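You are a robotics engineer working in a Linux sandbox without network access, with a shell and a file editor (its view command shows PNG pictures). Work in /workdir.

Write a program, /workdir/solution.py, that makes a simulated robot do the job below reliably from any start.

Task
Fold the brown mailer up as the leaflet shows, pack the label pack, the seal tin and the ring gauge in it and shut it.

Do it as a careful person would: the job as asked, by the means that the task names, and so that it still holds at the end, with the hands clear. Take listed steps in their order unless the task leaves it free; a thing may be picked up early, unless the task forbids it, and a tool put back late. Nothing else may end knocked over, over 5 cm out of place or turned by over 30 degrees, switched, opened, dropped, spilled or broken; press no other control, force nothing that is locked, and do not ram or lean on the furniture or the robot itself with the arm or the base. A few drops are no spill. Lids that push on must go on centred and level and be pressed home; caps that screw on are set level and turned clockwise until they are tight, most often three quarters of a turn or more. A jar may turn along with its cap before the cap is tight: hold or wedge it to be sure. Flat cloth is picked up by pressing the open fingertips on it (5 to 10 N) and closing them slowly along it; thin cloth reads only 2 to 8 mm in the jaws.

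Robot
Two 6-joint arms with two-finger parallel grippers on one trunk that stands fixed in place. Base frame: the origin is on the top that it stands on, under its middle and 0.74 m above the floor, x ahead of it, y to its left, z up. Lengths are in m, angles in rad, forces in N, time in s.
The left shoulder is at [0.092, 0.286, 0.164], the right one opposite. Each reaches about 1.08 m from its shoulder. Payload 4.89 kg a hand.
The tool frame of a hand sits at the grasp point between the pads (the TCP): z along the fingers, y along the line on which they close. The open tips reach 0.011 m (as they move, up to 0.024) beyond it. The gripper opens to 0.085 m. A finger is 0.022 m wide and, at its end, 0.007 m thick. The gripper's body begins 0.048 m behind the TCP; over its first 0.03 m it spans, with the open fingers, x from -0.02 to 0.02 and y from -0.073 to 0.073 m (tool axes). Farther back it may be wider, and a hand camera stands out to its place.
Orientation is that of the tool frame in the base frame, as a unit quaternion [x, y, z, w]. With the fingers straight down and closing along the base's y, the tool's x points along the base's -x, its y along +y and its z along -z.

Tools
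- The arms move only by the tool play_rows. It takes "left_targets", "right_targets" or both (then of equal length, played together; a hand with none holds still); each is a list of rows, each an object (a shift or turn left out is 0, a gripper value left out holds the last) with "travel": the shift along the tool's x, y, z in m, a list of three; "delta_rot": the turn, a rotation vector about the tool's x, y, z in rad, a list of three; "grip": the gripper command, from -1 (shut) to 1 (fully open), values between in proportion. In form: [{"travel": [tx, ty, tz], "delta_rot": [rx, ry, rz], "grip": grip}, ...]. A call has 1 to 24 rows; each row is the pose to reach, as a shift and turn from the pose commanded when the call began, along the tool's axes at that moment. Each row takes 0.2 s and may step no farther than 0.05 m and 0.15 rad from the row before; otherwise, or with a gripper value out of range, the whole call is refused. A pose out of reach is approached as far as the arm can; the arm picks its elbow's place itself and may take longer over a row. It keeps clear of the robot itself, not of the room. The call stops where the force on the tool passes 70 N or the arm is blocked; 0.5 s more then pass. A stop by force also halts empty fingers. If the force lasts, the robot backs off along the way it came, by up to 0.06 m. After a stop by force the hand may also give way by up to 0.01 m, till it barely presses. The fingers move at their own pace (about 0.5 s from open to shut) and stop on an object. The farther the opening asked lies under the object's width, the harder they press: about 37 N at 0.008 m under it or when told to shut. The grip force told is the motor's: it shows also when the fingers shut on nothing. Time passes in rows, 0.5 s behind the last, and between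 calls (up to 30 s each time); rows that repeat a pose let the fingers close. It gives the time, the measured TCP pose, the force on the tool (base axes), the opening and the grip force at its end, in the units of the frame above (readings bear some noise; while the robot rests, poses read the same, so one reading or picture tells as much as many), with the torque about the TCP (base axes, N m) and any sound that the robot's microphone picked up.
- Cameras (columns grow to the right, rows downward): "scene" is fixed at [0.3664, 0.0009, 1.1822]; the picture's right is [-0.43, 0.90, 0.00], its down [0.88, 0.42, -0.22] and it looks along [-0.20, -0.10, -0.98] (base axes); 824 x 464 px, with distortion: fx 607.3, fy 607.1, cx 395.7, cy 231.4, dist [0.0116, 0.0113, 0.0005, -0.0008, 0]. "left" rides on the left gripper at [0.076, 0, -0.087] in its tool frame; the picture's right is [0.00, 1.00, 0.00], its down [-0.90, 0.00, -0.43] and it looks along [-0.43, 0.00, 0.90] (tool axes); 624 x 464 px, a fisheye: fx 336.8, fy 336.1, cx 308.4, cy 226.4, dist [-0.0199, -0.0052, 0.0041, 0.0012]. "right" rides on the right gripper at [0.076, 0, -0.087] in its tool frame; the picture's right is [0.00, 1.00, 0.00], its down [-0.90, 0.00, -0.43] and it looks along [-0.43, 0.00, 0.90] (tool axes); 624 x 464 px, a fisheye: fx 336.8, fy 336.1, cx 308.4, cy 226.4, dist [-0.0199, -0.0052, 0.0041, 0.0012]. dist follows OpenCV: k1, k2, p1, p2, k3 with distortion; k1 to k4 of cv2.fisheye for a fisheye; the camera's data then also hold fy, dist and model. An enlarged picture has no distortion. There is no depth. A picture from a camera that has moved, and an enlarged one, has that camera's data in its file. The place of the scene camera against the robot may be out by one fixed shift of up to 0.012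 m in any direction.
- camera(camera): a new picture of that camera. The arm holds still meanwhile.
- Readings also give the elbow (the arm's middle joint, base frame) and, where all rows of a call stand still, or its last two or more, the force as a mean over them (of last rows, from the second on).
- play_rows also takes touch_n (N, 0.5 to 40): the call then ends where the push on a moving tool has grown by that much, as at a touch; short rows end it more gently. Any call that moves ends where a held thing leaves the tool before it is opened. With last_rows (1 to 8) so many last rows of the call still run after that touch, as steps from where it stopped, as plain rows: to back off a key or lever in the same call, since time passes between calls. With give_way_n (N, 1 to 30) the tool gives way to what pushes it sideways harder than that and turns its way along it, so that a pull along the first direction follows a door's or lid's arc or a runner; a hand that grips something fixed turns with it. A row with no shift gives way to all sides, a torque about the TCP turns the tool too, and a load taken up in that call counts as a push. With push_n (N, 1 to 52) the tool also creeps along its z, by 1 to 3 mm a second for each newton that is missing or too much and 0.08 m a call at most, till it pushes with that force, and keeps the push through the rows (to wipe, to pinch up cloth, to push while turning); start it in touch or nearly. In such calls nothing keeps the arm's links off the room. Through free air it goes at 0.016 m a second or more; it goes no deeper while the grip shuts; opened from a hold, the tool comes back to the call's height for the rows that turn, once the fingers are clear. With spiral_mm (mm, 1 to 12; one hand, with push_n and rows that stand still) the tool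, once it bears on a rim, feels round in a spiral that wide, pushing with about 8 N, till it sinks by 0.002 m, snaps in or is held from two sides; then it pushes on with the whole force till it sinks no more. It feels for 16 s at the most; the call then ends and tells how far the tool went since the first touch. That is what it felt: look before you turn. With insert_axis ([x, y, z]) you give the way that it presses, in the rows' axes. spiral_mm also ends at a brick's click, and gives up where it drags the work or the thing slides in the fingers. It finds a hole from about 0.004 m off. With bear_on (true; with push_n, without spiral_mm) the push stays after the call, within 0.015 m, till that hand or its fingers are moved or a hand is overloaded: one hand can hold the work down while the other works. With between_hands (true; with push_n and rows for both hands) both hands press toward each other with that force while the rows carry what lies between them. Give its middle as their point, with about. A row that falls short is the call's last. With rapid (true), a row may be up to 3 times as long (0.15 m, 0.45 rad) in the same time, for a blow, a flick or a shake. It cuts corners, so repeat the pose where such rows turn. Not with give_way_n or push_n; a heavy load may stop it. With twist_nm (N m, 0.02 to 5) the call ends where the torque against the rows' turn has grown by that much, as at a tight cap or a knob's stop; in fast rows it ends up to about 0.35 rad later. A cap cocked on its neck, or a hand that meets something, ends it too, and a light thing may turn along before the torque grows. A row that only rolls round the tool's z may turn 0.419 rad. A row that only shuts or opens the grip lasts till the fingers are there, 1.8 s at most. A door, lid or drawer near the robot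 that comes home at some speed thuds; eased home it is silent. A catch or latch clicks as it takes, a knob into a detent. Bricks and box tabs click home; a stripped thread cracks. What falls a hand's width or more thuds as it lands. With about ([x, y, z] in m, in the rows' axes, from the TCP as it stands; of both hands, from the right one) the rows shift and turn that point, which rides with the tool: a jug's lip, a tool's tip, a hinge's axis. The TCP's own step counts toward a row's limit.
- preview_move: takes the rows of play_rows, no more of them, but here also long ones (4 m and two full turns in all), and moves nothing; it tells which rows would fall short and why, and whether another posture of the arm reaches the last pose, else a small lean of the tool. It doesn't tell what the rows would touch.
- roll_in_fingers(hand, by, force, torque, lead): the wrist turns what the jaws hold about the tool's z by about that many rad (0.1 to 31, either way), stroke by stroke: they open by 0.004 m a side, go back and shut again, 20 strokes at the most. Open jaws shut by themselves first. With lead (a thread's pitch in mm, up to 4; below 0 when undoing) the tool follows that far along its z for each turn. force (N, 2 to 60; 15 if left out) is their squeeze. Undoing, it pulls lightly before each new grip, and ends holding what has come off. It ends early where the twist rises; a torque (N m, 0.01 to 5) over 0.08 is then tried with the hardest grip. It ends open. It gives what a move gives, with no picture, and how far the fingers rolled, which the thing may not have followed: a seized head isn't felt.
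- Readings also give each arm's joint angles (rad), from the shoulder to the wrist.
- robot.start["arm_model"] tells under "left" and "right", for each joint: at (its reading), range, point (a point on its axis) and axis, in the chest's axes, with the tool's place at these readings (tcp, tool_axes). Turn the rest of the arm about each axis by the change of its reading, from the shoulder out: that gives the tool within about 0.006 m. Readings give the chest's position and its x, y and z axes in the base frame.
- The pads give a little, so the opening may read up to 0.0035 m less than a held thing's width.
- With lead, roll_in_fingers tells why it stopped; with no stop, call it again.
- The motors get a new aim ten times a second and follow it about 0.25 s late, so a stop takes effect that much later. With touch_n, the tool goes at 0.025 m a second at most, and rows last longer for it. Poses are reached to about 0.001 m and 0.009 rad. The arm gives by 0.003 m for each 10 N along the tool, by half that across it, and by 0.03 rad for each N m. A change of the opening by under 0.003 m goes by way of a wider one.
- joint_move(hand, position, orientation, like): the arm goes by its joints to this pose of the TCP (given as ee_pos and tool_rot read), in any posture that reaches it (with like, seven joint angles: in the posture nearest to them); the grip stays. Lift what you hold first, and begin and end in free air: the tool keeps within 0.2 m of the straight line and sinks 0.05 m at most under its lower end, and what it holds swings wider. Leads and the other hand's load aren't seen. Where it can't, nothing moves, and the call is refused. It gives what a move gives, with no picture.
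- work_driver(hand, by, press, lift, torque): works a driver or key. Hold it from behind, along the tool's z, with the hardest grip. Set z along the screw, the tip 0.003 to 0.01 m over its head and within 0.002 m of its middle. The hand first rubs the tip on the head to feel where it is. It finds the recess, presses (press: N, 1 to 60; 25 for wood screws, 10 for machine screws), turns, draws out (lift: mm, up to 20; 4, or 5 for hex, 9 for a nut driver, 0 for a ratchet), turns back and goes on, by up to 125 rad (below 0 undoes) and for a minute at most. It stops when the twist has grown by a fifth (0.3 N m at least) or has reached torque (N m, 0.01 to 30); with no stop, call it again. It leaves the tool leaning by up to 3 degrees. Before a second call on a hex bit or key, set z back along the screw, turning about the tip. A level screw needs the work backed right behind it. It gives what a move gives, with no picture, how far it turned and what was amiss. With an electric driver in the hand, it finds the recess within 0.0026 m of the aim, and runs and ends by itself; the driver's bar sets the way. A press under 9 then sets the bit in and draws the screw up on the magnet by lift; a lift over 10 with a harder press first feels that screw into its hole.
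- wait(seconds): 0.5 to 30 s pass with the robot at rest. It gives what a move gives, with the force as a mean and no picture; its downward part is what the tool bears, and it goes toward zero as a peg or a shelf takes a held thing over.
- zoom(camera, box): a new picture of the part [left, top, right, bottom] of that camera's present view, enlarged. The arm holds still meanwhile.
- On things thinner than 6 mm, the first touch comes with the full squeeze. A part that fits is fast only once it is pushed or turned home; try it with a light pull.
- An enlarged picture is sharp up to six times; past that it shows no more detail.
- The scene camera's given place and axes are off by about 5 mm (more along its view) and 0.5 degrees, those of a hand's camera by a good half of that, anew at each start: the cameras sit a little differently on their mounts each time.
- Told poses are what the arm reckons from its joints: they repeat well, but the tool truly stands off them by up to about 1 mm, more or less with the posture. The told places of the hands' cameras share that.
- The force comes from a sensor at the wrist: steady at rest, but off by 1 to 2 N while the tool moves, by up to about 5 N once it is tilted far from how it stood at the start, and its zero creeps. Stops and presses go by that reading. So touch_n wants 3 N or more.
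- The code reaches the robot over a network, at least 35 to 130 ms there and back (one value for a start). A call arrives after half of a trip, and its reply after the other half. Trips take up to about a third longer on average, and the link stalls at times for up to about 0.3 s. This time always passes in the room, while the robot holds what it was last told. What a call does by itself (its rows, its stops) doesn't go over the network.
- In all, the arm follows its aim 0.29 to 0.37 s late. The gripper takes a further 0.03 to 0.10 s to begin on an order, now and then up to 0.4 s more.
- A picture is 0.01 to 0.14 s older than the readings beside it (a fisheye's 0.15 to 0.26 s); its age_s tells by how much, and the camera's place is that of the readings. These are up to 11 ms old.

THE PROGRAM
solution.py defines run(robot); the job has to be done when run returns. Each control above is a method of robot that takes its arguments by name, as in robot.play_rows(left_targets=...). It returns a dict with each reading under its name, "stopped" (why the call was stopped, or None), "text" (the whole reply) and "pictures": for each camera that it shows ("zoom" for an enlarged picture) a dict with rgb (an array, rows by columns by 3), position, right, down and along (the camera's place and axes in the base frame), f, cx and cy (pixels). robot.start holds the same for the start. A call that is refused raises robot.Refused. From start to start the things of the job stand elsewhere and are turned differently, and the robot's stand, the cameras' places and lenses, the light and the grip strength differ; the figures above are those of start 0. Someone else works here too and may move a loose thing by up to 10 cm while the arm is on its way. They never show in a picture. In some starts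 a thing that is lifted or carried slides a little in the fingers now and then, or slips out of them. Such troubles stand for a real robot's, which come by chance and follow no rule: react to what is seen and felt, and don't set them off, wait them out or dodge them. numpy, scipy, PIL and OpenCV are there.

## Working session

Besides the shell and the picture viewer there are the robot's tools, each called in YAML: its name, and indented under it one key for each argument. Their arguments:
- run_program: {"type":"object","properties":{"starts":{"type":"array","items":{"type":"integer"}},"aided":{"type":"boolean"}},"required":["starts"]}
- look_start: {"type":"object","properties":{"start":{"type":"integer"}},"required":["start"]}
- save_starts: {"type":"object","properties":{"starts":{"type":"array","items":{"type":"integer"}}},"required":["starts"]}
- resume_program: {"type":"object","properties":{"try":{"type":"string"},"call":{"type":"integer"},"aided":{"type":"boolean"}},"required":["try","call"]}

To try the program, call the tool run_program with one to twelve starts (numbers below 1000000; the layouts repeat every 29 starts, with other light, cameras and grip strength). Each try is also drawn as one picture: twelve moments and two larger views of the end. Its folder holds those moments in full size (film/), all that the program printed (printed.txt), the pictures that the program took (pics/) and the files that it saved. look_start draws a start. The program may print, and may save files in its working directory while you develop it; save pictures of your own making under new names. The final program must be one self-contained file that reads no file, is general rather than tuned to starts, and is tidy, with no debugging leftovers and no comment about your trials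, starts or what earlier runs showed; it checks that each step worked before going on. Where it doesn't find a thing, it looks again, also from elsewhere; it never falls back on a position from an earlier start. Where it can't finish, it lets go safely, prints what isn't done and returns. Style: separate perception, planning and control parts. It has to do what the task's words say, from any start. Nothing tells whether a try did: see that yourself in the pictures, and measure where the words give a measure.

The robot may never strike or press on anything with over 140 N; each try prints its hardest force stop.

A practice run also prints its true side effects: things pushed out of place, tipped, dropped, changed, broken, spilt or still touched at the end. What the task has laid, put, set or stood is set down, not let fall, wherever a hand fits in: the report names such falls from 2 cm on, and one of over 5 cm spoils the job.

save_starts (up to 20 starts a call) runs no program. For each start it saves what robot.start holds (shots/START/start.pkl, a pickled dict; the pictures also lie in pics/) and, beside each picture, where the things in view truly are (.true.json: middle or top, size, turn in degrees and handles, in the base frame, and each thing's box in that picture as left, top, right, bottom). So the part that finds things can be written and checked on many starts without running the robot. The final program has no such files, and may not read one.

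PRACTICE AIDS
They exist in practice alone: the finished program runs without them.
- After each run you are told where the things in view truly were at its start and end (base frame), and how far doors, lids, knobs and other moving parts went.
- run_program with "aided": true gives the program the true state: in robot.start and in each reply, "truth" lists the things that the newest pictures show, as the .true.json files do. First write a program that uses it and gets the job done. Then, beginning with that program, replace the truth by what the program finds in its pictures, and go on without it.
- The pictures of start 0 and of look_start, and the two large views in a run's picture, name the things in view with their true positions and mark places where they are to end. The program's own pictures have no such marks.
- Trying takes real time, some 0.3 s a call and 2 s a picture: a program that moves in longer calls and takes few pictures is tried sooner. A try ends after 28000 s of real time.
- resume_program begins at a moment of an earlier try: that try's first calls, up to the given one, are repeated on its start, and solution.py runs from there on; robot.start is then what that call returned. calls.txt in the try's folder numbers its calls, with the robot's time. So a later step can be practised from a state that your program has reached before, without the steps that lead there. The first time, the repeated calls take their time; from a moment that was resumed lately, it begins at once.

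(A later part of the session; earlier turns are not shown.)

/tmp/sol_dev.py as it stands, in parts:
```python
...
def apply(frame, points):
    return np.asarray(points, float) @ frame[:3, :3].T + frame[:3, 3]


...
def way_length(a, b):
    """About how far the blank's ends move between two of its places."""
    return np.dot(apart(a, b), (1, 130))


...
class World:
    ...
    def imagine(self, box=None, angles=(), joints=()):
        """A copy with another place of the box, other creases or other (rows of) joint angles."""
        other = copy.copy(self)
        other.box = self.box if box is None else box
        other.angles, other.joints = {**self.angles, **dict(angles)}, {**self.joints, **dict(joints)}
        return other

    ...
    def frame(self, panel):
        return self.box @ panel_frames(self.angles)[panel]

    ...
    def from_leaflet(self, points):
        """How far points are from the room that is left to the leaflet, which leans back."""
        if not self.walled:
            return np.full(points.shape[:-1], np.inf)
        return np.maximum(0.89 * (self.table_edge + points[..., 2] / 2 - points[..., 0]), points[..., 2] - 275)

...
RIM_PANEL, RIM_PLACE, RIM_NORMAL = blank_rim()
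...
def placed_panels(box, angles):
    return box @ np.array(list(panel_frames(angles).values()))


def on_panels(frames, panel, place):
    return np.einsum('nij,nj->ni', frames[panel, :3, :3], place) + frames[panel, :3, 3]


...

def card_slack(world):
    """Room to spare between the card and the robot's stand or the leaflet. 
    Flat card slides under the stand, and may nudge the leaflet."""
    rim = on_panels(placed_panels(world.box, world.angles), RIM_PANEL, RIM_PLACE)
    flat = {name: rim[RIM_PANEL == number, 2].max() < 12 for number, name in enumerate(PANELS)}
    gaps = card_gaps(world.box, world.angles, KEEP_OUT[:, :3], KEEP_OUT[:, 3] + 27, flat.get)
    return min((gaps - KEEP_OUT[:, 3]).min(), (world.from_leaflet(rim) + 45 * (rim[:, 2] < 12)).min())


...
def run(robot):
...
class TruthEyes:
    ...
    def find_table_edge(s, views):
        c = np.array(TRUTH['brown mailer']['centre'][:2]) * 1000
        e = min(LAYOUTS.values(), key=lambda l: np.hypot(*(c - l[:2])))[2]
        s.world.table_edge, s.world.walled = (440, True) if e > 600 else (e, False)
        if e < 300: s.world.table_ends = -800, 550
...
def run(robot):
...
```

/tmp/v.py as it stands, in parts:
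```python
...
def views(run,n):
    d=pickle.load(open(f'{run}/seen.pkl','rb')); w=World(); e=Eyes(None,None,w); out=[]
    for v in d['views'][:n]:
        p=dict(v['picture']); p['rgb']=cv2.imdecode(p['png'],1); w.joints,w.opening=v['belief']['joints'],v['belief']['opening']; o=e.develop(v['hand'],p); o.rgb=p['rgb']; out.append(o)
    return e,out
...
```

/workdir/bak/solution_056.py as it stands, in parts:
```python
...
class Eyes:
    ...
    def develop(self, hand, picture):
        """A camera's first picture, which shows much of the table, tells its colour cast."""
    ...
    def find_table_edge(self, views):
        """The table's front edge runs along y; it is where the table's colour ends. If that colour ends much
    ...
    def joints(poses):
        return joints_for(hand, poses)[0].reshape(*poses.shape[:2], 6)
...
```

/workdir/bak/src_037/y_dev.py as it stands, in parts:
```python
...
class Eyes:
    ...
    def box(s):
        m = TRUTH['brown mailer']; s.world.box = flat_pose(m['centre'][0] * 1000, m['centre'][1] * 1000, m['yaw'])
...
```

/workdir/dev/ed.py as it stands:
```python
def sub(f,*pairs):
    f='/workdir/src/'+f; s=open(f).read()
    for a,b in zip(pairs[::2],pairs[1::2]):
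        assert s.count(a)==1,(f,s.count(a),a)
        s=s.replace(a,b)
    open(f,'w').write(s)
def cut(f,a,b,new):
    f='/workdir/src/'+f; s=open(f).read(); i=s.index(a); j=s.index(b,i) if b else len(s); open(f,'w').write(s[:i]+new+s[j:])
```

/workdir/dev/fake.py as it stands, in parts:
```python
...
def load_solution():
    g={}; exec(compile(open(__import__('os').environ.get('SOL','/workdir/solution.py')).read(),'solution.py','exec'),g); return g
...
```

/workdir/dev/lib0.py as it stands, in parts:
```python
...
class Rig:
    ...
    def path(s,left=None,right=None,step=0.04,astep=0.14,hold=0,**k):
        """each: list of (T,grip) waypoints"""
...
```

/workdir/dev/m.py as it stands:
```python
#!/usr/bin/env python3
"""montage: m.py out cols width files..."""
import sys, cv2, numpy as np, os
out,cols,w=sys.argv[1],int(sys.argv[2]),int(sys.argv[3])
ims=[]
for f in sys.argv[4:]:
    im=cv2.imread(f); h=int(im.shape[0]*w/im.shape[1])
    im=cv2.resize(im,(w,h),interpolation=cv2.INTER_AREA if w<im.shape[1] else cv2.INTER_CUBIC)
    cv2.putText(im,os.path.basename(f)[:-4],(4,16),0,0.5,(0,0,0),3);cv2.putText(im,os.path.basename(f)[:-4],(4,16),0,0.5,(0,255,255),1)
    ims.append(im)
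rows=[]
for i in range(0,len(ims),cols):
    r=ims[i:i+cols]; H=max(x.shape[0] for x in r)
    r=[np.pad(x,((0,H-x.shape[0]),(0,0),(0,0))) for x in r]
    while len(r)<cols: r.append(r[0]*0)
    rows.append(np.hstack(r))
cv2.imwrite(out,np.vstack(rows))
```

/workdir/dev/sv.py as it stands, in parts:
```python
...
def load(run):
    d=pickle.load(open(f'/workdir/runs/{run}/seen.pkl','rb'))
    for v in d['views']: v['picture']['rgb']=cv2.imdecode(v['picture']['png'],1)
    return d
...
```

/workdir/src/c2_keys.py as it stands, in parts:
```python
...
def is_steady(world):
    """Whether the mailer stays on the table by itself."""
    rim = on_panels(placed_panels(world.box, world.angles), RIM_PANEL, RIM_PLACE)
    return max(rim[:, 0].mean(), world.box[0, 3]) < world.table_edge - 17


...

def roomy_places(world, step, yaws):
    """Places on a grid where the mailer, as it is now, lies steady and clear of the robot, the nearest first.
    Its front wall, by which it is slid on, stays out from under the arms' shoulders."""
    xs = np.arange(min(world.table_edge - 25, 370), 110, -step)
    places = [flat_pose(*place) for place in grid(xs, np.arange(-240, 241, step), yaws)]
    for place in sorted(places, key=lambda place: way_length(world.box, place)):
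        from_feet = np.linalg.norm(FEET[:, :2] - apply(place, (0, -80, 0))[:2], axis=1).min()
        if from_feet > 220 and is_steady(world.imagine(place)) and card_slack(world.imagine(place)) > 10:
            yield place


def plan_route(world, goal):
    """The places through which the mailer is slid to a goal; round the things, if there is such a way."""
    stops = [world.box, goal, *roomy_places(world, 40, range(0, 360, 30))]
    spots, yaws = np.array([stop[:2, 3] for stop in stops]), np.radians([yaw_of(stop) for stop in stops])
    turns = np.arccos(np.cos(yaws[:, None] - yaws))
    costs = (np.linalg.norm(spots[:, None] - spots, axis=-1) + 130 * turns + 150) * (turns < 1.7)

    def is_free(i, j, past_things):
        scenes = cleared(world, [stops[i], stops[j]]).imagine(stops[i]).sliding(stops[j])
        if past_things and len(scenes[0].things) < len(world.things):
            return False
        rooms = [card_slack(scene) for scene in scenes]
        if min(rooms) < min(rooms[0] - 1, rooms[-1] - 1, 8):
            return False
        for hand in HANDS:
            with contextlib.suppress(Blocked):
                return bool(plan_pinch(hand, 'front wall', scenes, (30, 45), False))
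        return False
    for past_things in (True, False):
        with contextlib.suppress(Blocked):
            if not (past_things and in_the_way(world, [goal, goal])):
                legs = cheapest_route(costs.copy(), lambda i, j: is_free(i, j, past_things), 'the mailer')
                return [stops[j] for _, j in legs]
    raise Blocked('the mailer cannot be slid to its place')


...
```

View /tmp/end056.png

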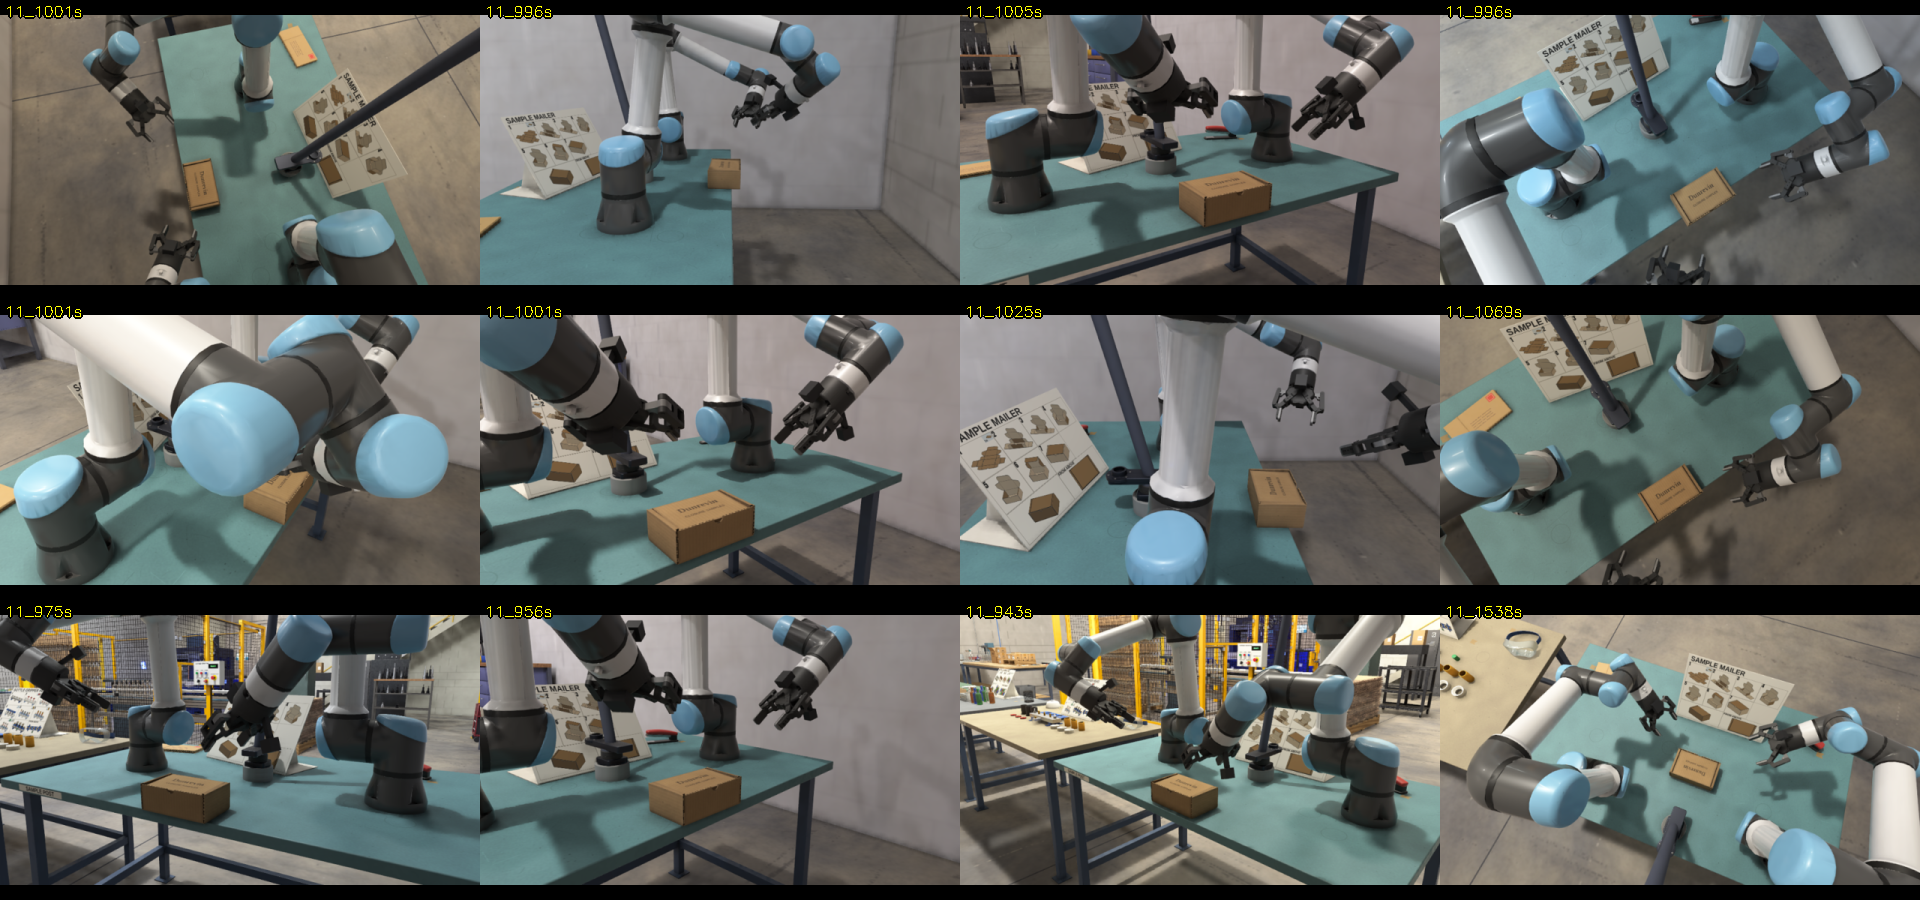

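View /workdir/runs/056_start1029/film.png

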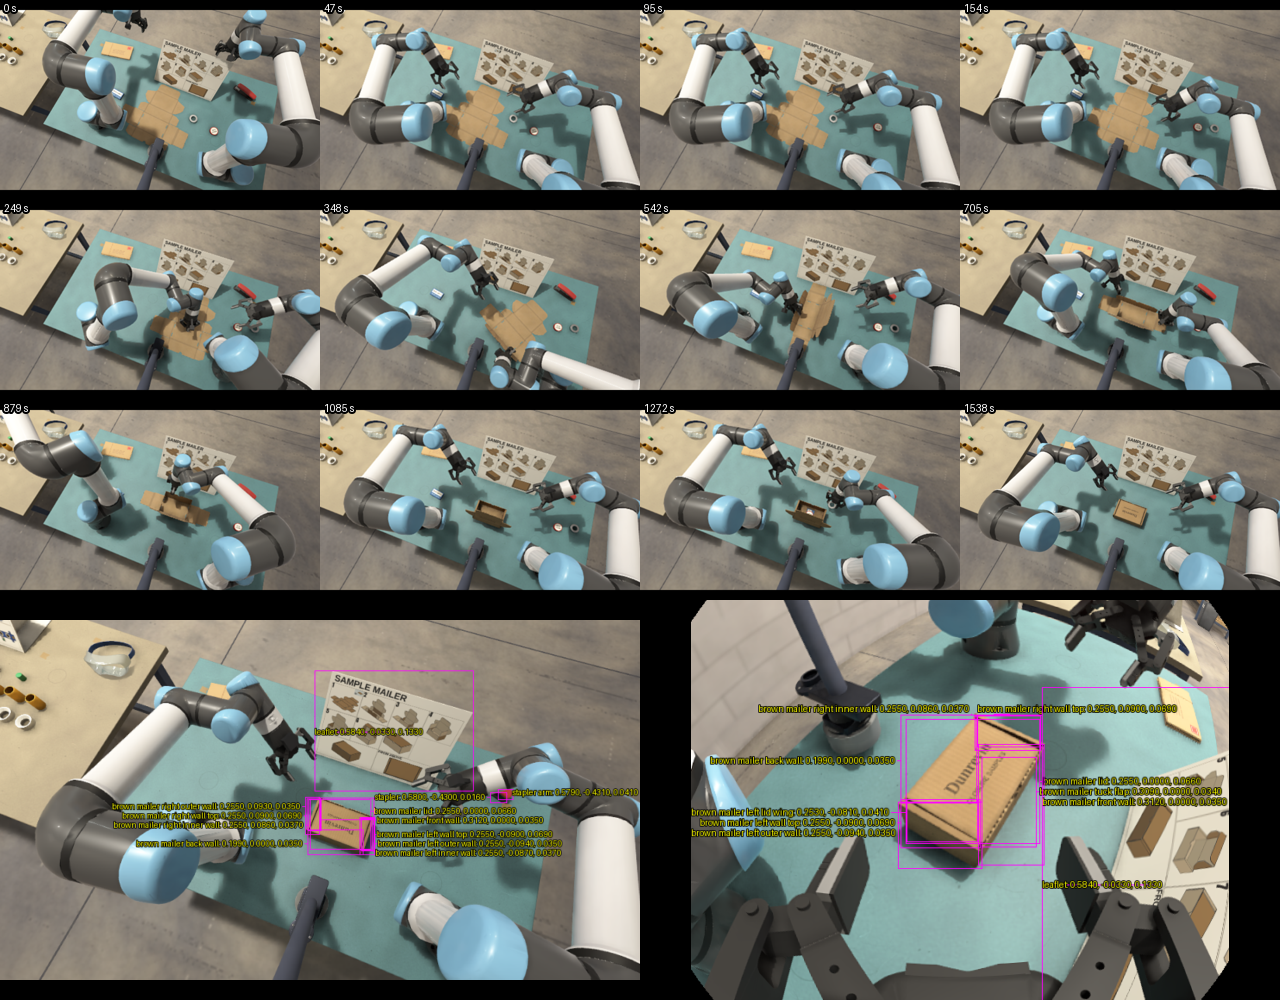

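```bash
cd /workdir && python3 - <<'E'
import cv2, glob, numpy as np
fs=sorted(glob.glob('runs/056_start1029/film/*.png')); a=cv2.imread(fs[0],0); print(a.shape)
t=a[75:125,375:440]
for f in fs:
    im=cv2.imread(f,0); im=cv2.resize(im,None,fx=4,fy=4); tt=cv2.resize(t,None,fx=4,fy=4)
    r=cv2.matchTemplate(im[200:700,1300:2000],tt,cv2.TM_CCOEFF_NORMED); _,v,_,p=cv2.minMaxLoc(r); print(f[-12:],round(v,2),(p[0]+1300)/4-375,(p[1]+200)/4-75)
E
ls runs/056_start1012/pics | grep png | tail -32 | tr '\n' ' '
```

```text
(400, 640)
lm/00_0s.png 1.0 0.0 0.0
m/01_47s.png 0.74 0.0 0.0
m/02_95s.png 0.74 0.0 0.0
/03_154s.png 0.74 0.0 0.0
/04_249s.png 0.71 0.75 -2.75
/05_348s.png 0.68 1.0 -4.75
/06_542s.png 0.68 4.75 -10.0
/07_705s.png 0.68 5.25 -10.75
/08_879s.png 0.68 5.25 -10.75
09_1085s.png 0.69 5.25 -10.75
10_1272s.png 0.68 5.25 -10.75
11_1538s.png 0.69 5.25 -10.75
224_right.png 253_left.png 255_right.png 270_left.png 272_right.png 299_left.png 301_right.png 306_right.png 312_left.png 314_right.png 320_right.png 325_left.png 327_right.png 330_left.png 336_left.png 338_right.png 346_left.png 350_left.png 352_right.png 356_right.png 371_right.png 375_left.png 377_right.png 393_left.png 395_right.png 411_left.png 413_right.png 435_left.png 437_right.png 463_left.png 465_right.png 469_left.png 
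```

```bash
cd /workdir && ls runs/056_start1029/pics | grep png | awk -F_ '$1>150 && $1<380' | tr '\n' ' '; awk '$2>330 && $2<720 && $3=="camera"' runs/056_start1029/calls.txt | tr '\n' ';'; python3 dev/m.py /tmp/m1.png 3 640 runs/056_start1029/film/0[4-7]_*; grep -n "def find_table_edge" -A42 src/b_perception.py
```

```text
160_left.png 162_right.png 169_right.png 190_left.png 192_right.png 194_left.png 196_right.png 198_left.png 200_right.png 215_left.png 217_right.png 219_left.png 221_right.png 233_left.png 236_right.png 266_left.png 283_left.png 289_left.png 291_right.png 305_left.png 307_right.png 317_left.png 319_right.png 340_left.png 342_left.png 344_left.png 358_left.png 360_right.png 375_left.png 264:    def find_table_edge(self, views):
265-        """The table's front edge runs along y; it is where the table's colour ends. If that colour ends much
266-        sooner ahead of the robot than at the sides, the leaflet stands there."""
267-        world, xs, ys = self.world, np.arange(100, 760, 2), np.arange(-800, 801, 10)
268-        table, card = np.zeros((2, len(xs), len(ys)))
269-        for view in views:
270-            row, column, seen = view.find(grid(xs, ys, [0]))
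271-            kinds = view.kinds[row, column].astype(float)
272-            card += (seen * kinds[:, IS_CARD]).reshape(card.shape)
273-            table += (seen * (2 * kinds[:, IS_TABLE] + kinds[:, IS_CARD] - 1)).reshape(card.shape)
274-
275-        def limit(places, votes):
276-            return float(places[np.cumsum(votes).argmax()])
277-        sides = limit(xs, table[:, abs(abs(ys) - 400) < 125].sum(1))
278-        ahead = limit(xs, (table + card)[:, abs(ys) < 150].sum(1) + 0.01)
279-        world.walled = ahead < sides - 45
280-        world.table_edge = ahead if world.walled else limit(xs, table[:, abs(ys) < 525].sum(1))
281-        across = table[xs < world.table_edge - 20].sum(0)
282-        world.table_ends = limit(ys[::-1], across[::-1]), limit(ys, across)
283-
284-    def scan_box(self, views, frames, margin):
285-        """The frames for the mailer, the most likely first."""
286-        world = self.world
287-        probes = [box_probes(view, frames[len(frames) // 2], world.angles, margin) for view in views]
288-        return frames[np.argsort(-sum(probe_scores(*pair, frames)[0] for pair in zip(views, probes)))]
289-
290-    def search_box(self, views, around, reach, turn_reach):
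291-        rough = self.scan_box(views, frames_around(around, reach, 16, turn_reach, 8), 16)
292-        near = np.concatenate([frames_around(frame, 12, 4, 6, 2) for frame in rough[:4]])
293-        self.world.box = self.scan_box(views, near, 6)[0]
294-
295-    def fit_box(self, views, spreads, with_mounts=False):
296-        """Fit the mailer's place and its creases' angles, each expected within a spread, to the edges in the views;
297-        if asked, also how the cameras sit. Returns the share of the outline that is found where it should be."""
298-        world, creases = self.world, list(spreads)
299-        box, angles, mounts = world.box, dict(world.angles), dict(self.mounts)
300-        spread = np.array([20, 20, 10, *spreads.values()] + [1.8, 1.8, 4, 0.18, 0.18, 0.18] * 2 * with_mounts)
301-
302-        def model(state):
303-            bent = {**angles, **{name: angles[name] + change for name, change in zip(creases, state[3:])}}
304-            moves = state[-12:].reshape(2, 6) if with_mounts else np.zeros((2, 6))
305-            return box @ flat_pose(*state[:3]), bent, {
306-                hand: mounts[hand] @ pose(turn(move[3:], 1), move[:3]) for hand, move in zip(HANDS, moves)}
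```

View /tmp/m1.png

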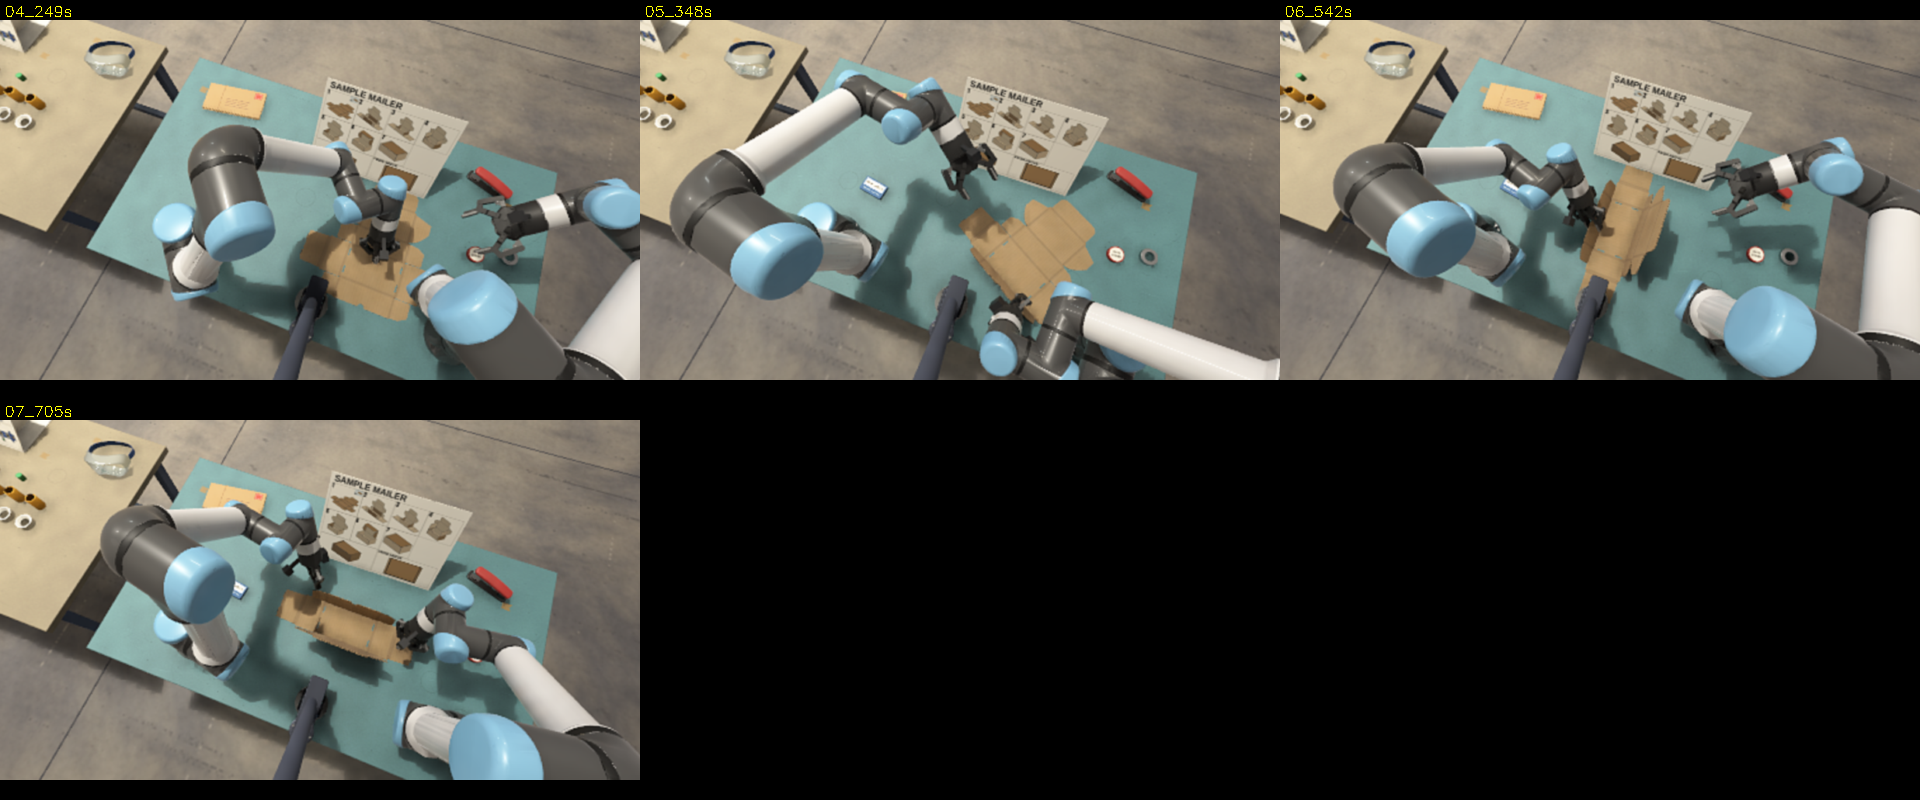

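```bash
cd /workdir && python3 - <<'E'
import sys; sys.path.insert(0,'dev')
from ed import *
sub('c_plan.py','''def card_slack(world):
    """Room to spare between the card and the robot's stand or the leaflet. 
    Flat card slides under the stand, and may nudge the leaflet."""
    rim = on_panels(placed_panels(world.box, world.angles), RIM_PANEL, RIM_PLACE)
''','''def card_rim(world):
    """Points along the card's edges, in the base frame."""
    return on_panels(placed_panels(world.box, world.angles), RIM_PANEL, RIM_PLACE)


def card_slack(world):
    """Room to spare between the card and the robot's stand or the leaflet.
    Flat card slides under the stand, and may nudge the leaflet."""
    rim = card_rim(world)
''')
sub('c2_keys.py','''    rim = on_panels(placed_panels(world.box, world.angles), RIM_PANEL, RIM_PLACE)
    return max(rim[:, 0].mean(), world.box[0, 3]) < world.table_edge - 17
''','''    return max(card_rim(world)[:, 0].mean(), world.box[0, 3]) < world.table_edge - 17
''','''    """The places through which the mailer is slid to a goal; round the things, if there is such a way."""
''','''    """The places through which the mailer is slid to a goal; round the things and the leaflet, if there is a way."""
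''','''    costs = (np.linalg.norm(spots[:, None] - spots, axis=-1) + 130 * turns + 150) * (turns < 1.7)
''','''    nudges = np.maximum([-world.from_leaflet(card_rim(world.imagine(stop))).min() for stop in stops], 0)
    costs = np.linalg.norm(spots[:, None] - spots, axis=-1) + 130 * turns + 5 * (nudges[:, None] + nudges) + 150
    costs *= turns < 1.7
''')
sub('y_dev.py',"(440, True) if e > 600","(float(__import__('os').environ.get('EDGE', 440)), True) if e > 600")
E
dev/B && cp solution.py /tmp/sol_dev.py && cp bak/solution_056.py solution.py
export SOL=/tmp/sol_dev.py OMP_NUM_THREADS=1
(EDGE=452 timeout 280 python3 -u dev/fake.py 14 > /tmp/f1.txt 2>&1 &  EDGE=438 timeout 280 python3 -u dev/fake.py 14 172,-178,-89 > /tmp/f2.txt 2>&1; wait)
for f in /tmp/f1.txt /tmp/f2.txt; do grep -v '^==' $f | cut -c1-200 | uniq; echo; done
```

```text
folding the front wall: the card has no room
station [190.  80.] -95 left
route [190.  80. -95.]
folding the back wall: the card has no room
station [170.  80.] -60 right
route [170. 120. -60.] [170.  80. -60.]
sliding the mailer: the right hand has no room at the front wall
route [210.  80.   0.] [255.   0.  90.]
sliding the mailer: the right hand has no room at the front wall
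The mailer is folded, packed and shut.
BRIEF 1:ftfwx3 6:stmx2 6:ftbwx3 8:stmx2 last 25 shutting the lid
MB 181 cpu 184.2 sim 906

folding the front wall: the left hand has no room at pose 1 of 17
folding the back wall: the card has no room
station [ 170. -120.] -150 left
route [ 170. -160. -150.] [ 170. -120. -150.]
sliding the mailer: the left hand has no room at the front wall
AUDIT right {'mast': -5} ['travel', 'go', 'straddle', 'pinch']
route [210. -80. 150.] [241.   0.  90.]
folding the right back ear: the left hand finds no way
station [270. -20.] 90 left
route [270. -20.  90.]
The mailer is folded, packed and shut.
BRIEF 0:ftfwx2 4:stmx2 5:ftbwx3 11:ftrbex3 last 25 shutting the lid
MB 183 cpu 132.8 sim 916
```

```bash
cd /workdir && python3 - <<'E'
import glob,os,subprocess,re
# the first left-hand picture after the last set-down: find by order from the end (closing takes a fixed number of looks)
out=[]
for s in list(range(1012,1023))+[1029]:
    fs=sorted(glob.glob(f'runs/056_start{s}/pics/*.png'),key=lambda f:int(os.path.basename(f).split('_')[0]))
    out.append(fs[-9]); 
subprocess.run(['python3','dev/m.py','/tmp/in056.png','4','480',*out]); print(out)
E
```

```text
['runs/056_start1012/pics/393_left.png', 'runs/056_start1013/pics/405_left.png', 'runs/056_start1014/pics/393_left.png', 'runs/056_start1015/pics/392_left.png', 'runs/056_start1016/pics/383_left.png', 'runs/056_start1017/pics/396_left.png', 'runs/056_start1018/pics/412_left.png', 'runs/056_start1019/pics/414_left.png', 'runs/056_start1020/pics/379_left.png', 'runs/056_start1021/pics/370_left.png', 'runs/056_start1022/pics/368_left.png', 'runs/056_start1029/pics/663_left.png']
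```

View /tmp/in056.png

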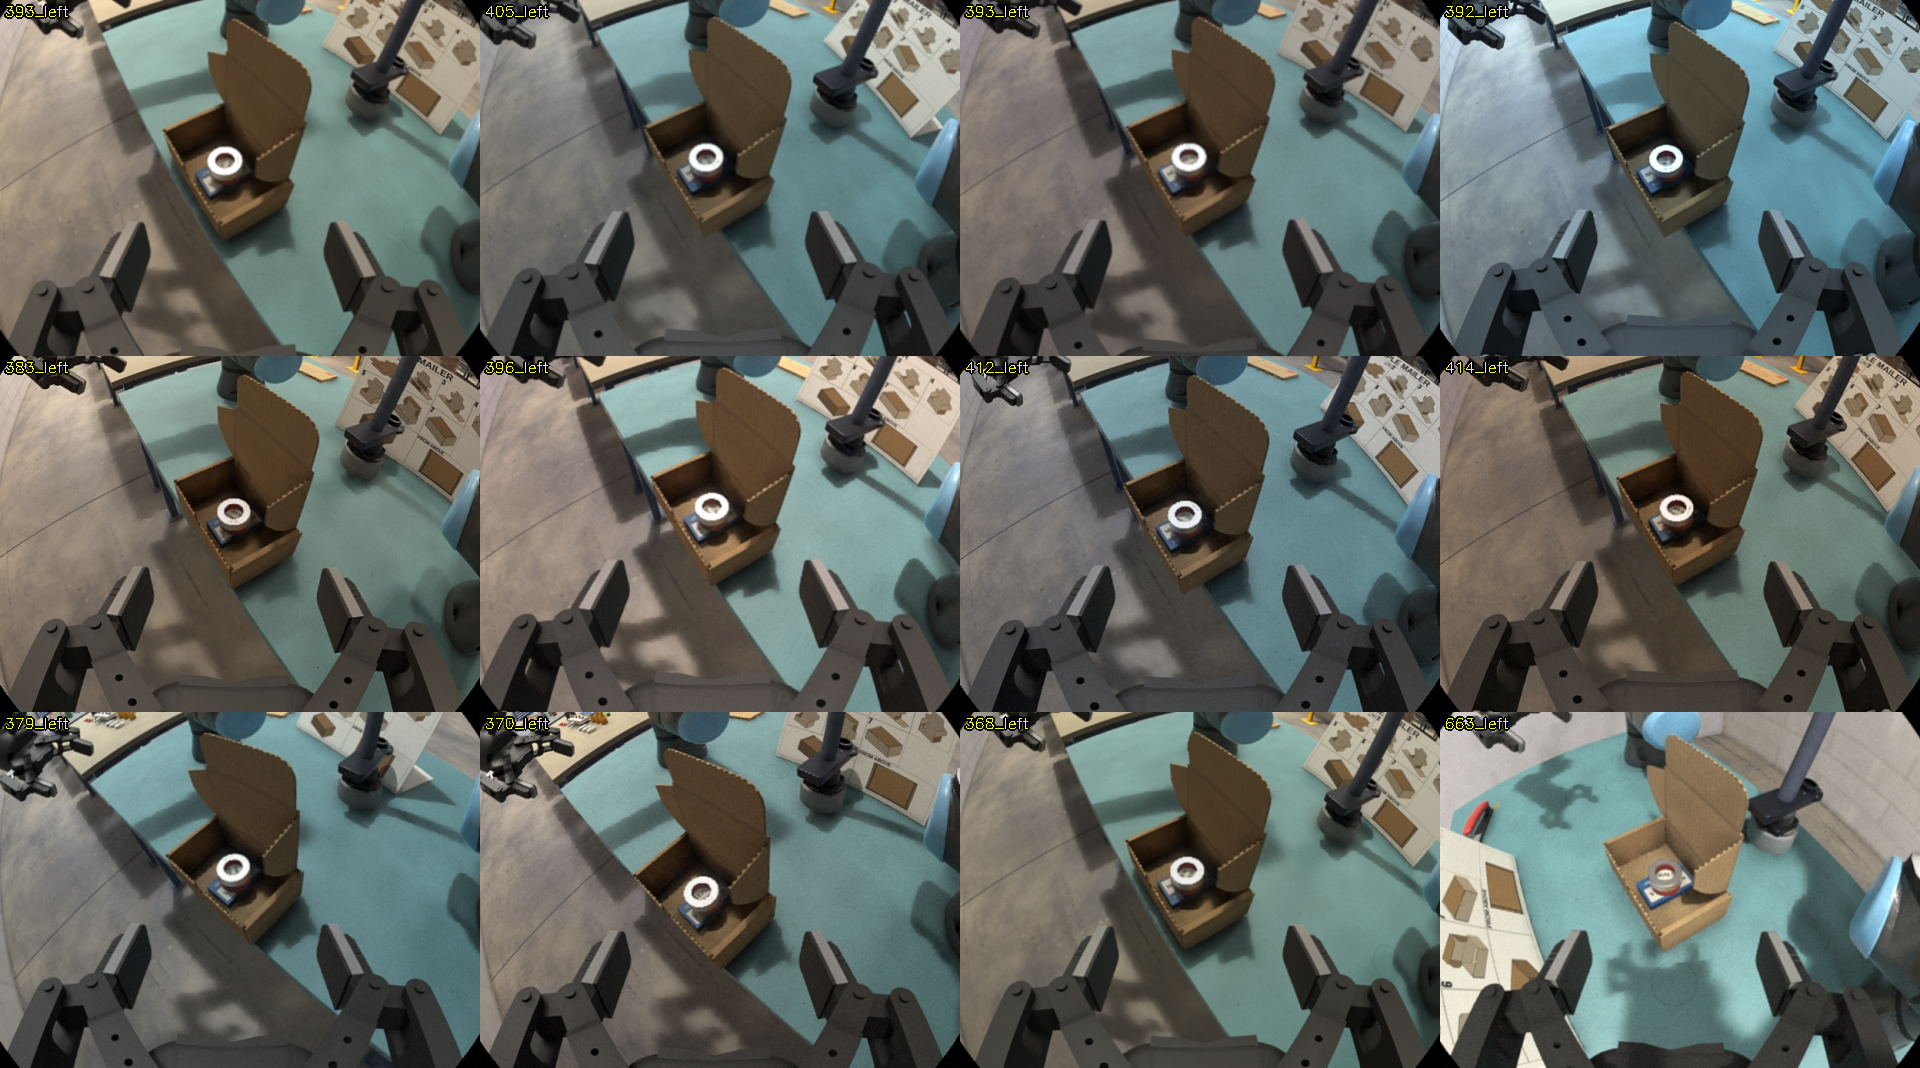

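```bash
cd /workdir && grep -n "class View" -A32 src/b_perception.py | head -60; grep -n "class Eyes" -A28 src/b_perception.py; grep -h "see find_table_edge" runs/05[1-4]_start{43,72,101,14}*/printed.txt 2>/dev/null; ls runs/056_start1029/pics | head -12; cat runs/056_start1029/pics/$(ls runs/056_start1029/pics | grep json | head -4 | tail -1)
```

```text
22:class View:
23-    """A picture from a hand's fisheye camera."""
24-
25-    def __init__(self, hand, picture, world):
26-        axes = np.stack([picture[name] for name in ('right', 'down', 'along')], 1)
27-        self.hand = hand
28-        self.told = self.camera = pose(Rotation.from_matrix(axes).as_matrix(), 1000 * np.array(picture['position']))
29-        self.focal, self.centre = np.array([picture['f'], picture['fy']]), np.array([picture['cx'], picture['cy']])
30-        self.bend = [*picture['dist'][::-1], 1]
31-        self.size = np.array(picture['rgb'].shape[1::-1])
32-        self.depth = self.free_depth(robot_spheres(world))
33-        self.kinds = self.layers = None
34-
35-    def free_depth(self, spheres):
36-        """For each block of 4 x 4 pixels, how far the camera sees before the robot is in the way."""
37-        columns, rows = (np.arange(1.5, extent, 4) for extent in self.size)
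38-        flat = (grid(rows, columns)[:, ::-1] - self.centre) / self.focal
39-        radius, angles = np.linalg.norm(flat, axis=1), np.linspace(0, 1.4, 60)
40-        angle = np.interp(radius, angles * np.polyval(self.bend, angles ** 2), angles)
41-        rays = np.column_stack([flat * (np.sin(angle) / np.maximum(radius, 1e-6))[:, None], np.cos(angle)])
42-        depth = np.where((angle < 1.05) & (flat[:, 1] < 0.54), 1e4, 0).astype(np.float32)  # corners and palm
43-        for centre, size in zip(apply(np.linalg.inv(self.told), spheres[:, :3]), spheres[:, 3]):
44-            distance = np.linalg.norm(centre)
45-            if distance > size + 25:
46-                hit = rays @ centre > np.sqrt(distance ** 2 - size ** 2)
47-                depth[hit] = np.minimum(depth[hit], distance - size)
48-        return cv2.erode(depth.reshape(len(rows), len(columns)), np.ones((3, 3)), borderValue=0)
49-
50-    def balance(self, rgb, cast):
51-        """Take the camera's colour cast off, and grade how much each pixel looks like each kind of surface."""
52-        warmth, green = np.moveaxis(np.log(rgb) @ TINTS - cast.astype(np.float32), -1, 0)
53-        red, blue = soft((-0.12 - green) / 0.08) * soft(warmth / 0.1), soft((-warmth / 2 - green - 0.17) / 0.08)
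54-        slopes = [cv2.Sobel(np.log(rgb), -1, *order) / 8 for order in ((1, 0), (0, 1))]
241:class Eyes:
242-    """Measures in the pictures of the hands' cameras and enters the results in the world."""
243-
244-    def __init__(self, robot, arms, world):
245-        self.robot, self.arms, self.world = robot, arms, world
246-        self.casts, self.mounts = {}, {hand: np.eye(4) for hand in HANDS}
247-
248-    def shoot(self, hand):
249-        self.arms.wait(0.5)
250-        return self.develop(hand, self.arms.note(self.robot.camera(camera=hand))['pictures'][hand])
251-
252-    def develop(self, hand, picture):
253-        """A camera's first picture, which shows much of the table, tells its colour cast."""
254-        view = View(hand, picture, self.world)
255-        rgb = cv2.GaussianBlur(picture['rgb'].astype(np.float32), (0, 0), 0.7) + 4
256-        if hand not in self.casts:
257-            row, column, seen = view.find(grid(np.arange(0, 260, 10), np.arange(-600, 600, 10), [0]))
258-            tints = np.log(rgb[row[seen], column[seen]]) @ TINTS
259-            self.casts[hand] = np.median(tints[tints[:, 0] < np.percentile(tints[:, 0], 50)], 0) - TABLE_TINT
260-        view.camera = view.told @ self.mounts[hand]
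261-        view.balance(rgb, self.casts[hand])
262-        return view
263-
264-    def find_table_edge(self, views):
265-        """The table's front edge runs along y; it is where the table's colour ends. If that colour ends much
266-        sooner ahead of the robot than at the sides, the leaflet stands there."""
267-        world, xs, ys = self.world, np.arange(100, 760, 2), np.arange(-800, 801, 10)
268-        table, card = np.zeros((2, len(xs), len(ys)))
269-        for view in views:
  see find_table_edge 494 False (-640.0, 740.0)
  see find_table_edge 444 True (-640.0, 740.0)
  see find_table_edge 442 True (-640.0, 740.0)
  see find_table_edge 438 True (-650.0, 740.0)
  see find_table_edge 438 True (-650.0, 740.0)
  see find_table_edge 494 False (-640.0, 740.0)
000_left.json
000_left.png
000_right.json
000_right.png
000_scene.json
000_scene.png
008_left.json
008_left.png
012_right.json
012_right.png
016_left.json
016_left.png
{"position": [0.331, 0.3689, 0.4789], "right": [-0.2619, 0.9651, -0.0048], "down": [0.9477, 0.2563, -0.1901], "along": [-0.1823, -0.0543, -0.9818], "f": 336.8, "cx": 308.4, "cy": 226.4, "fy": 336.1, "dist": [-0.0199, -0.0052, 0.0041, 0.0012], "model": "fisheye", "age_s": 0.224}
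```

```bash
cd /workdir && cat > /tmp/edge.py <<'E'
import sys,os,glob,json; sys.path.insert(0,'/workdir/dev'); os.environ['SOL']='/workdir/bak/solution_056.py'
import fake, numpy as np, cv2
g=fake.load_solution()
def pic(f):
    p=json.load(open(f[:-3]+'json')); p['rgb']=cv2.imread(f)[...,::-1].copy(); return p
def q(h,p):
    ax=np.stack([p[n] for n in ('right','down','along')],1); cam=g['pose'](g['Rotation'].from_matrix(ax).as_matrix(),1000*np.array(p['position']))
    return g['joints_for'](h,cam@np.linalg.inv(g['CAMERA_MOUNT']))[0][0]
for r in ('055_start1000','056_start1029'):
    fs=sorted(glob.glob(f'runs/{r}/pics/*.png')); w=g['World'](); E=g['Eyes'](None,None,w); views=[]
    for h in g['HANDS']: w.joints[h]=q(h,pic(f'runs/{r}/pics/000_{h}.png')); w.opening[h]=85
    for f in fs[3:7]:
        h=f.split('_')[-1][:-4]; p=pic(f); w.joints[h]=q(h,p); views.append(E.develop(h,p))
        if len(views)%2==0: E.find_table_edge(views); print(r,f[-13:],w.table_edge,w.walled)
E
python3 /tmp/edge.py
```

```text
055_start1000 011_right.png 442.0 True
055_start1000 /019_left.png 444.0 True
056_start1029 012_right.png 444.0 True
056_start1029 /020_left.png 446.0 True
```

```bash
cd /workdir && python3 - <<'E'
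import sys; sys.path.insert(0,'dev')
from ed import *
sub('c2_keys.py','''def roomy_places(world, step, yaws):
''','''def leaflet_costs(world, places):
    """For each place of the mailer, the detour that is worth making so as not to nudge the leaflet from there."""
    rim = card_rim(world.imagine(np.eye(4)))
    return 15 * np.maximum([-world.from_leaflet(apply(place, rim)).min() for place in places], 0)


def roomy_places(world, step, yaws):
''','''    for place in sorted(places, key=lambda place: way_length(world.box, place)):
''','''    costs = leaflet_costs(world, places) + [way_length(world.box, place) for place in places]
    for place in np.array(places)[np.argsort(costs, kind='stable')]:
''','''    nudges = np.maximum([-world.from_leaflet(card_rim(world.imagine(stop))).min() for stop in stops], 0)
    costs = np.linalg.norm(spots[:, None] - spots, axis=-1) + 130 * turns + 5 * (nudges[:, None] + nudges) + 150
''','''    nudges = leaflet_costs(world, stops)
    costs = np.linalg.norm(spots[:, None] - spots, axis=-1) + 130 * turns + (nudges[:, None] + nudges) / 2 + 150
''')
E
dev/B && cp solution.py /tmp/sol_dev.py && cp bak/solution_056.py solution.py
export SOL=/tmp/sol_dev.py OMP_NUM_THREADS=1
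(EDGE=450 timeout 280 python3 -u dev/fake.py 14 > /tmp/f1.txt 2>&1 &  EDGE=442 timeout 280 python3 -u dev/fake.py 14 160,-168,-92 > /tmp/f2.txt 2>&1; wait)
(timeout 200 python3 -u dev/fake.py 20 > /tmp/f3.txt 2>&1 &  timeout 200 python3 -u dev/fake.py 9 > /tmp/f4.txt 2>&1; wait)
for f in /tmp/f[1-4].txt; do grep -v '^==' $f | cut -c1-200 | uniq; echo; done
```

```text
folding the front wall: the card has no room
station [ 150. -180.] -95 right
route [ 150. -180.  -95.]
sliding the mailer: the right hand has no room at the floor
sliding the mailer: the left hand has no room at the floor
sliding the mailer: the right hand has no room at the floor
sliding the mailer: the left hand has no room at the floor
sliding the mailer: the right hand has no room at the floor
sliding the mailer: the left hand has no room at the floor
sliding the mailer: the right hand has no room at the floor
sliding the mailer: the left hand has no room at the floor
sliding the mailer: the right hand has no room at the floor
sliding the mailer: the left hand has no room at the floor
sliding the mailer: the right hand has no room at the floor
sliding the mailer: the left hand has no room at the floor
folding the front wall: sliding the mailer did not work
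station [190.  80.] -95 left
route [190.  80. -95.]
folding the back wall: the card has no room
station [190.  60.] -45 right
route [170.  40. -90.] [170.   0. -90.] [190.  60. -45.]
sliding the mailer: the right hand has no room at the front wall
route [210.  80.   0.] [253.   0.  90.]
The mailer is folded, packed and shut.
BRIEF 3:stmx12 4:ftfwx4 7:stmx2 8:ftbwx3 last 27 shutting the lid
MB 170 cpu 42.0 sim 918

folding the front wall: the left hand has no room at pose 1 of 17
folding the back wall: the card has no room
station [ 170. -120.] -150 left
route [ 170. -160. -150.] [ 170. -120. -150.]
sliding the mailer: the left hand has no room at the front wall
route [210. -80. 180.] [245.   0.  90.]
folding the right back ear: the left hand finds no way
station [270. -20.] 90 left
route [270. -20.  90.]
The mailer is folded, packed and shut.
BRIEF 0:ftfwx2 4:stmx2 5:ftbwx3 11:ftrbex3 last 25 shutting the lid
MB 185 cpu 138.0 sim 906

folding the back wall: the card has no room
station [ 162. -120.] -150 left
route [ 142. -200.  120.] [ 162. -120. -150.]
route [ 182. -120.  180.] [ 182. -120.   90.] [222.   0.  90.]
folding the right back ear: the left hand has no room at pose 5 of 20
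station [222.   0.] 75 left
route [222.   0.  75.]
folding the left back ear: the right hand has no room at pose 7 of 20
station [222.   0.] 105 right
route [222.   0. 105.]
The mailer is folded, packed and shut.
BRIEF 3:ftbwx3 10:ftrbex3 14:ftlbex3 last 26 shutting the lid
MB 166 cpu 168.0 sim 965

The mailer is folded, packed and shut.
BRIEF last 19 shutting the lid
MB 178 cpu 33.6 sim 795
```

```bash
cd /workdir && python3 - <<'E'
import sys; sys.path.insert(0,'dev')
from ed import *
cut('c2_keys.py','def leaflet_costs','def roomy_places','')
sub('c2_keys.py','''    costs = leaflet_costs(world, places) + [way_length(world.box, place) for place in places]
    for place in np.array(places)[np.argsort(costs, kind='stable')]:
''','''    for place in sorted(places, key=lambda place: way_length(world.box, place)):
''','''    nudges = leaflet_costs(world, stops)
    costs = np.linalg.norm(spots[:, None] - spots, axis=-1) + 130 * turns + (nudges[:, None] + nudges) / 2 + 150
''','''    nudges = np.maximum([-world.from_leaflet(card_rim(world.imagine(stop))).min() for stop in stops], 0)
    costs = np.linalg.norm(spots[:, None] - spots, axis=-1) + 130 * turns + 5 * (nudges[:, None] + nudges) + 150
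''')
sub('c_plan.py','+ 45 * (rim[:, 2] < 12)','+ 41 * (rim[:, 2] < 12)')
E
dev/B && cp solution.py /tmp/sol_dev.py && cp bak/solution_056.py solution.py
export SOL=/tmp/sol_dev.py OMP_NUM_THREADS=1
(EDGE=450 timeout 200 python3 -u dev/fake.py 14 > /tmp/f1.txt 2>&1 &  EDGE=436 timeout 200 python3 -u dev/fake.py 14 > /tmp/f2.txt 2>&1; wait)
for f in /tmp/f[1-2].txt; do grep -v '^==' $f | cut -c1-200 | uniq; echo; done
```

```text
folding the front wall: the card has no room
station [ 170. -160.] -95 right
route [ 170. -160.  -95.]
folding the back wall: the card has no room
station [ 170. -100.] -120 left
route [ 170. -160. -120.] [ 170. -100. -120.]
sliding the mailer: the left hand has no room at the front wall
route [210. -80. 180.] [253.   0.  90.]
sliding the mailer: the left hand has no room at the front wall
The mailer is folded, packed and shut.
BRIEF 3:stmx5 3:ftfwx3 6:stmx2 6:ftbwx3 8:stmx2 last 25 shutting the lid
MB 169 cpu 42.3 sim 1025

folding the front wall: the card has no room
station [ 170. -160.] -95 right
route [ 170. -160.  -95.]
folding the back wall: the card has no room
station [ 170. -120.] -150 left
route [ 170. -160. -120.] [ 170. -120. -150.]
route [210. -80. 150.] [239.   0.  90.]
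folding the right back ear: the left hand finds no way
station [270.   0.] 90 left
route [270.   0.  90.]
folding the left back ear: the right hand finds no way
station [270.   0.] 105 right
route [270.   0. 105.]
The mailer is folded, packed and shut.
BRIEF 3:stmx5 3:ftfwx3 6:ftbwx3 12:ftrbex3 15:ftlbex3 last 27 shutting the lid
MB 170 cpu 160.0 sim 1047
```

```bash
cd /workdir && dev/Z && diff bak/solution_056.py solution.py; cp solution.py bak/solution_057.py; cp -r src bak/src_057
```

```text
2392 lines
924a925,929
> def card_rim(world):
>     """Points along the card's edges, in the base frame."""
>     return on_panels(placed_panels(world.box, world.angles), RIM_PANEL, RIM_PLACE)
> 
> 
926c931
<     """Room to spare between the card and the robot's stand or the leaflet. 
---
>     """Room to spare between the card and the robot's stand or the leaflet.
928c933
<     rim = on_panels(placed_panels(world.box, world.angles), RIM_PANEL, RIM_PLACE)
---
>     rim = card_rim(world)
931c936
<     return min((gaps - KEEP_OUT[:, 3]).min(), (world.from_leaflet(rim) + 45 * (rim[:, 2] < 12)).min())
---
>     return min((gaps - KEEP_OUT[:, 3]).min(), (world.from_leaflet(rim) + 41 * (rim[:, 2] < 12)).min())
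1366,1367c1371
<     rim = on_panels(placed_panels(world.box, world.angles), RIM_PANEL, RIM_PLACE)
<     return max(rim[:, 0].mean(), world.box[0, 3]) < world.table_edge - 17
---
>     return max(card_rim(world)[:, 0].mean(), world.box[0, 3]) < world.table_edge - 17
1392c1396
<     """The places through which the mailer is slid to a goal; round the things, if there is such a way."""
---
>     """The places through which the mailer is slid to a goal; round the things and the leaflet, if there is a way."""
1396c1400,1402
<     costs = (np.linalg.norm(spots[:, None] - spots, axis=-1) + 130 * turns + 150) * (turns < 1.7)
---
>     nudges = np.maximum([-world.from_leaflet(card_rim(world.imagine(stop))).min() for stop in stops], 0)
>     costs = np.linalg.norm(spots[:, None] - spots, axis=-1) + 130 * turns + 5 * (nudges[:, None] + nudges) + 150
>     costs *= turns < 1.7
```

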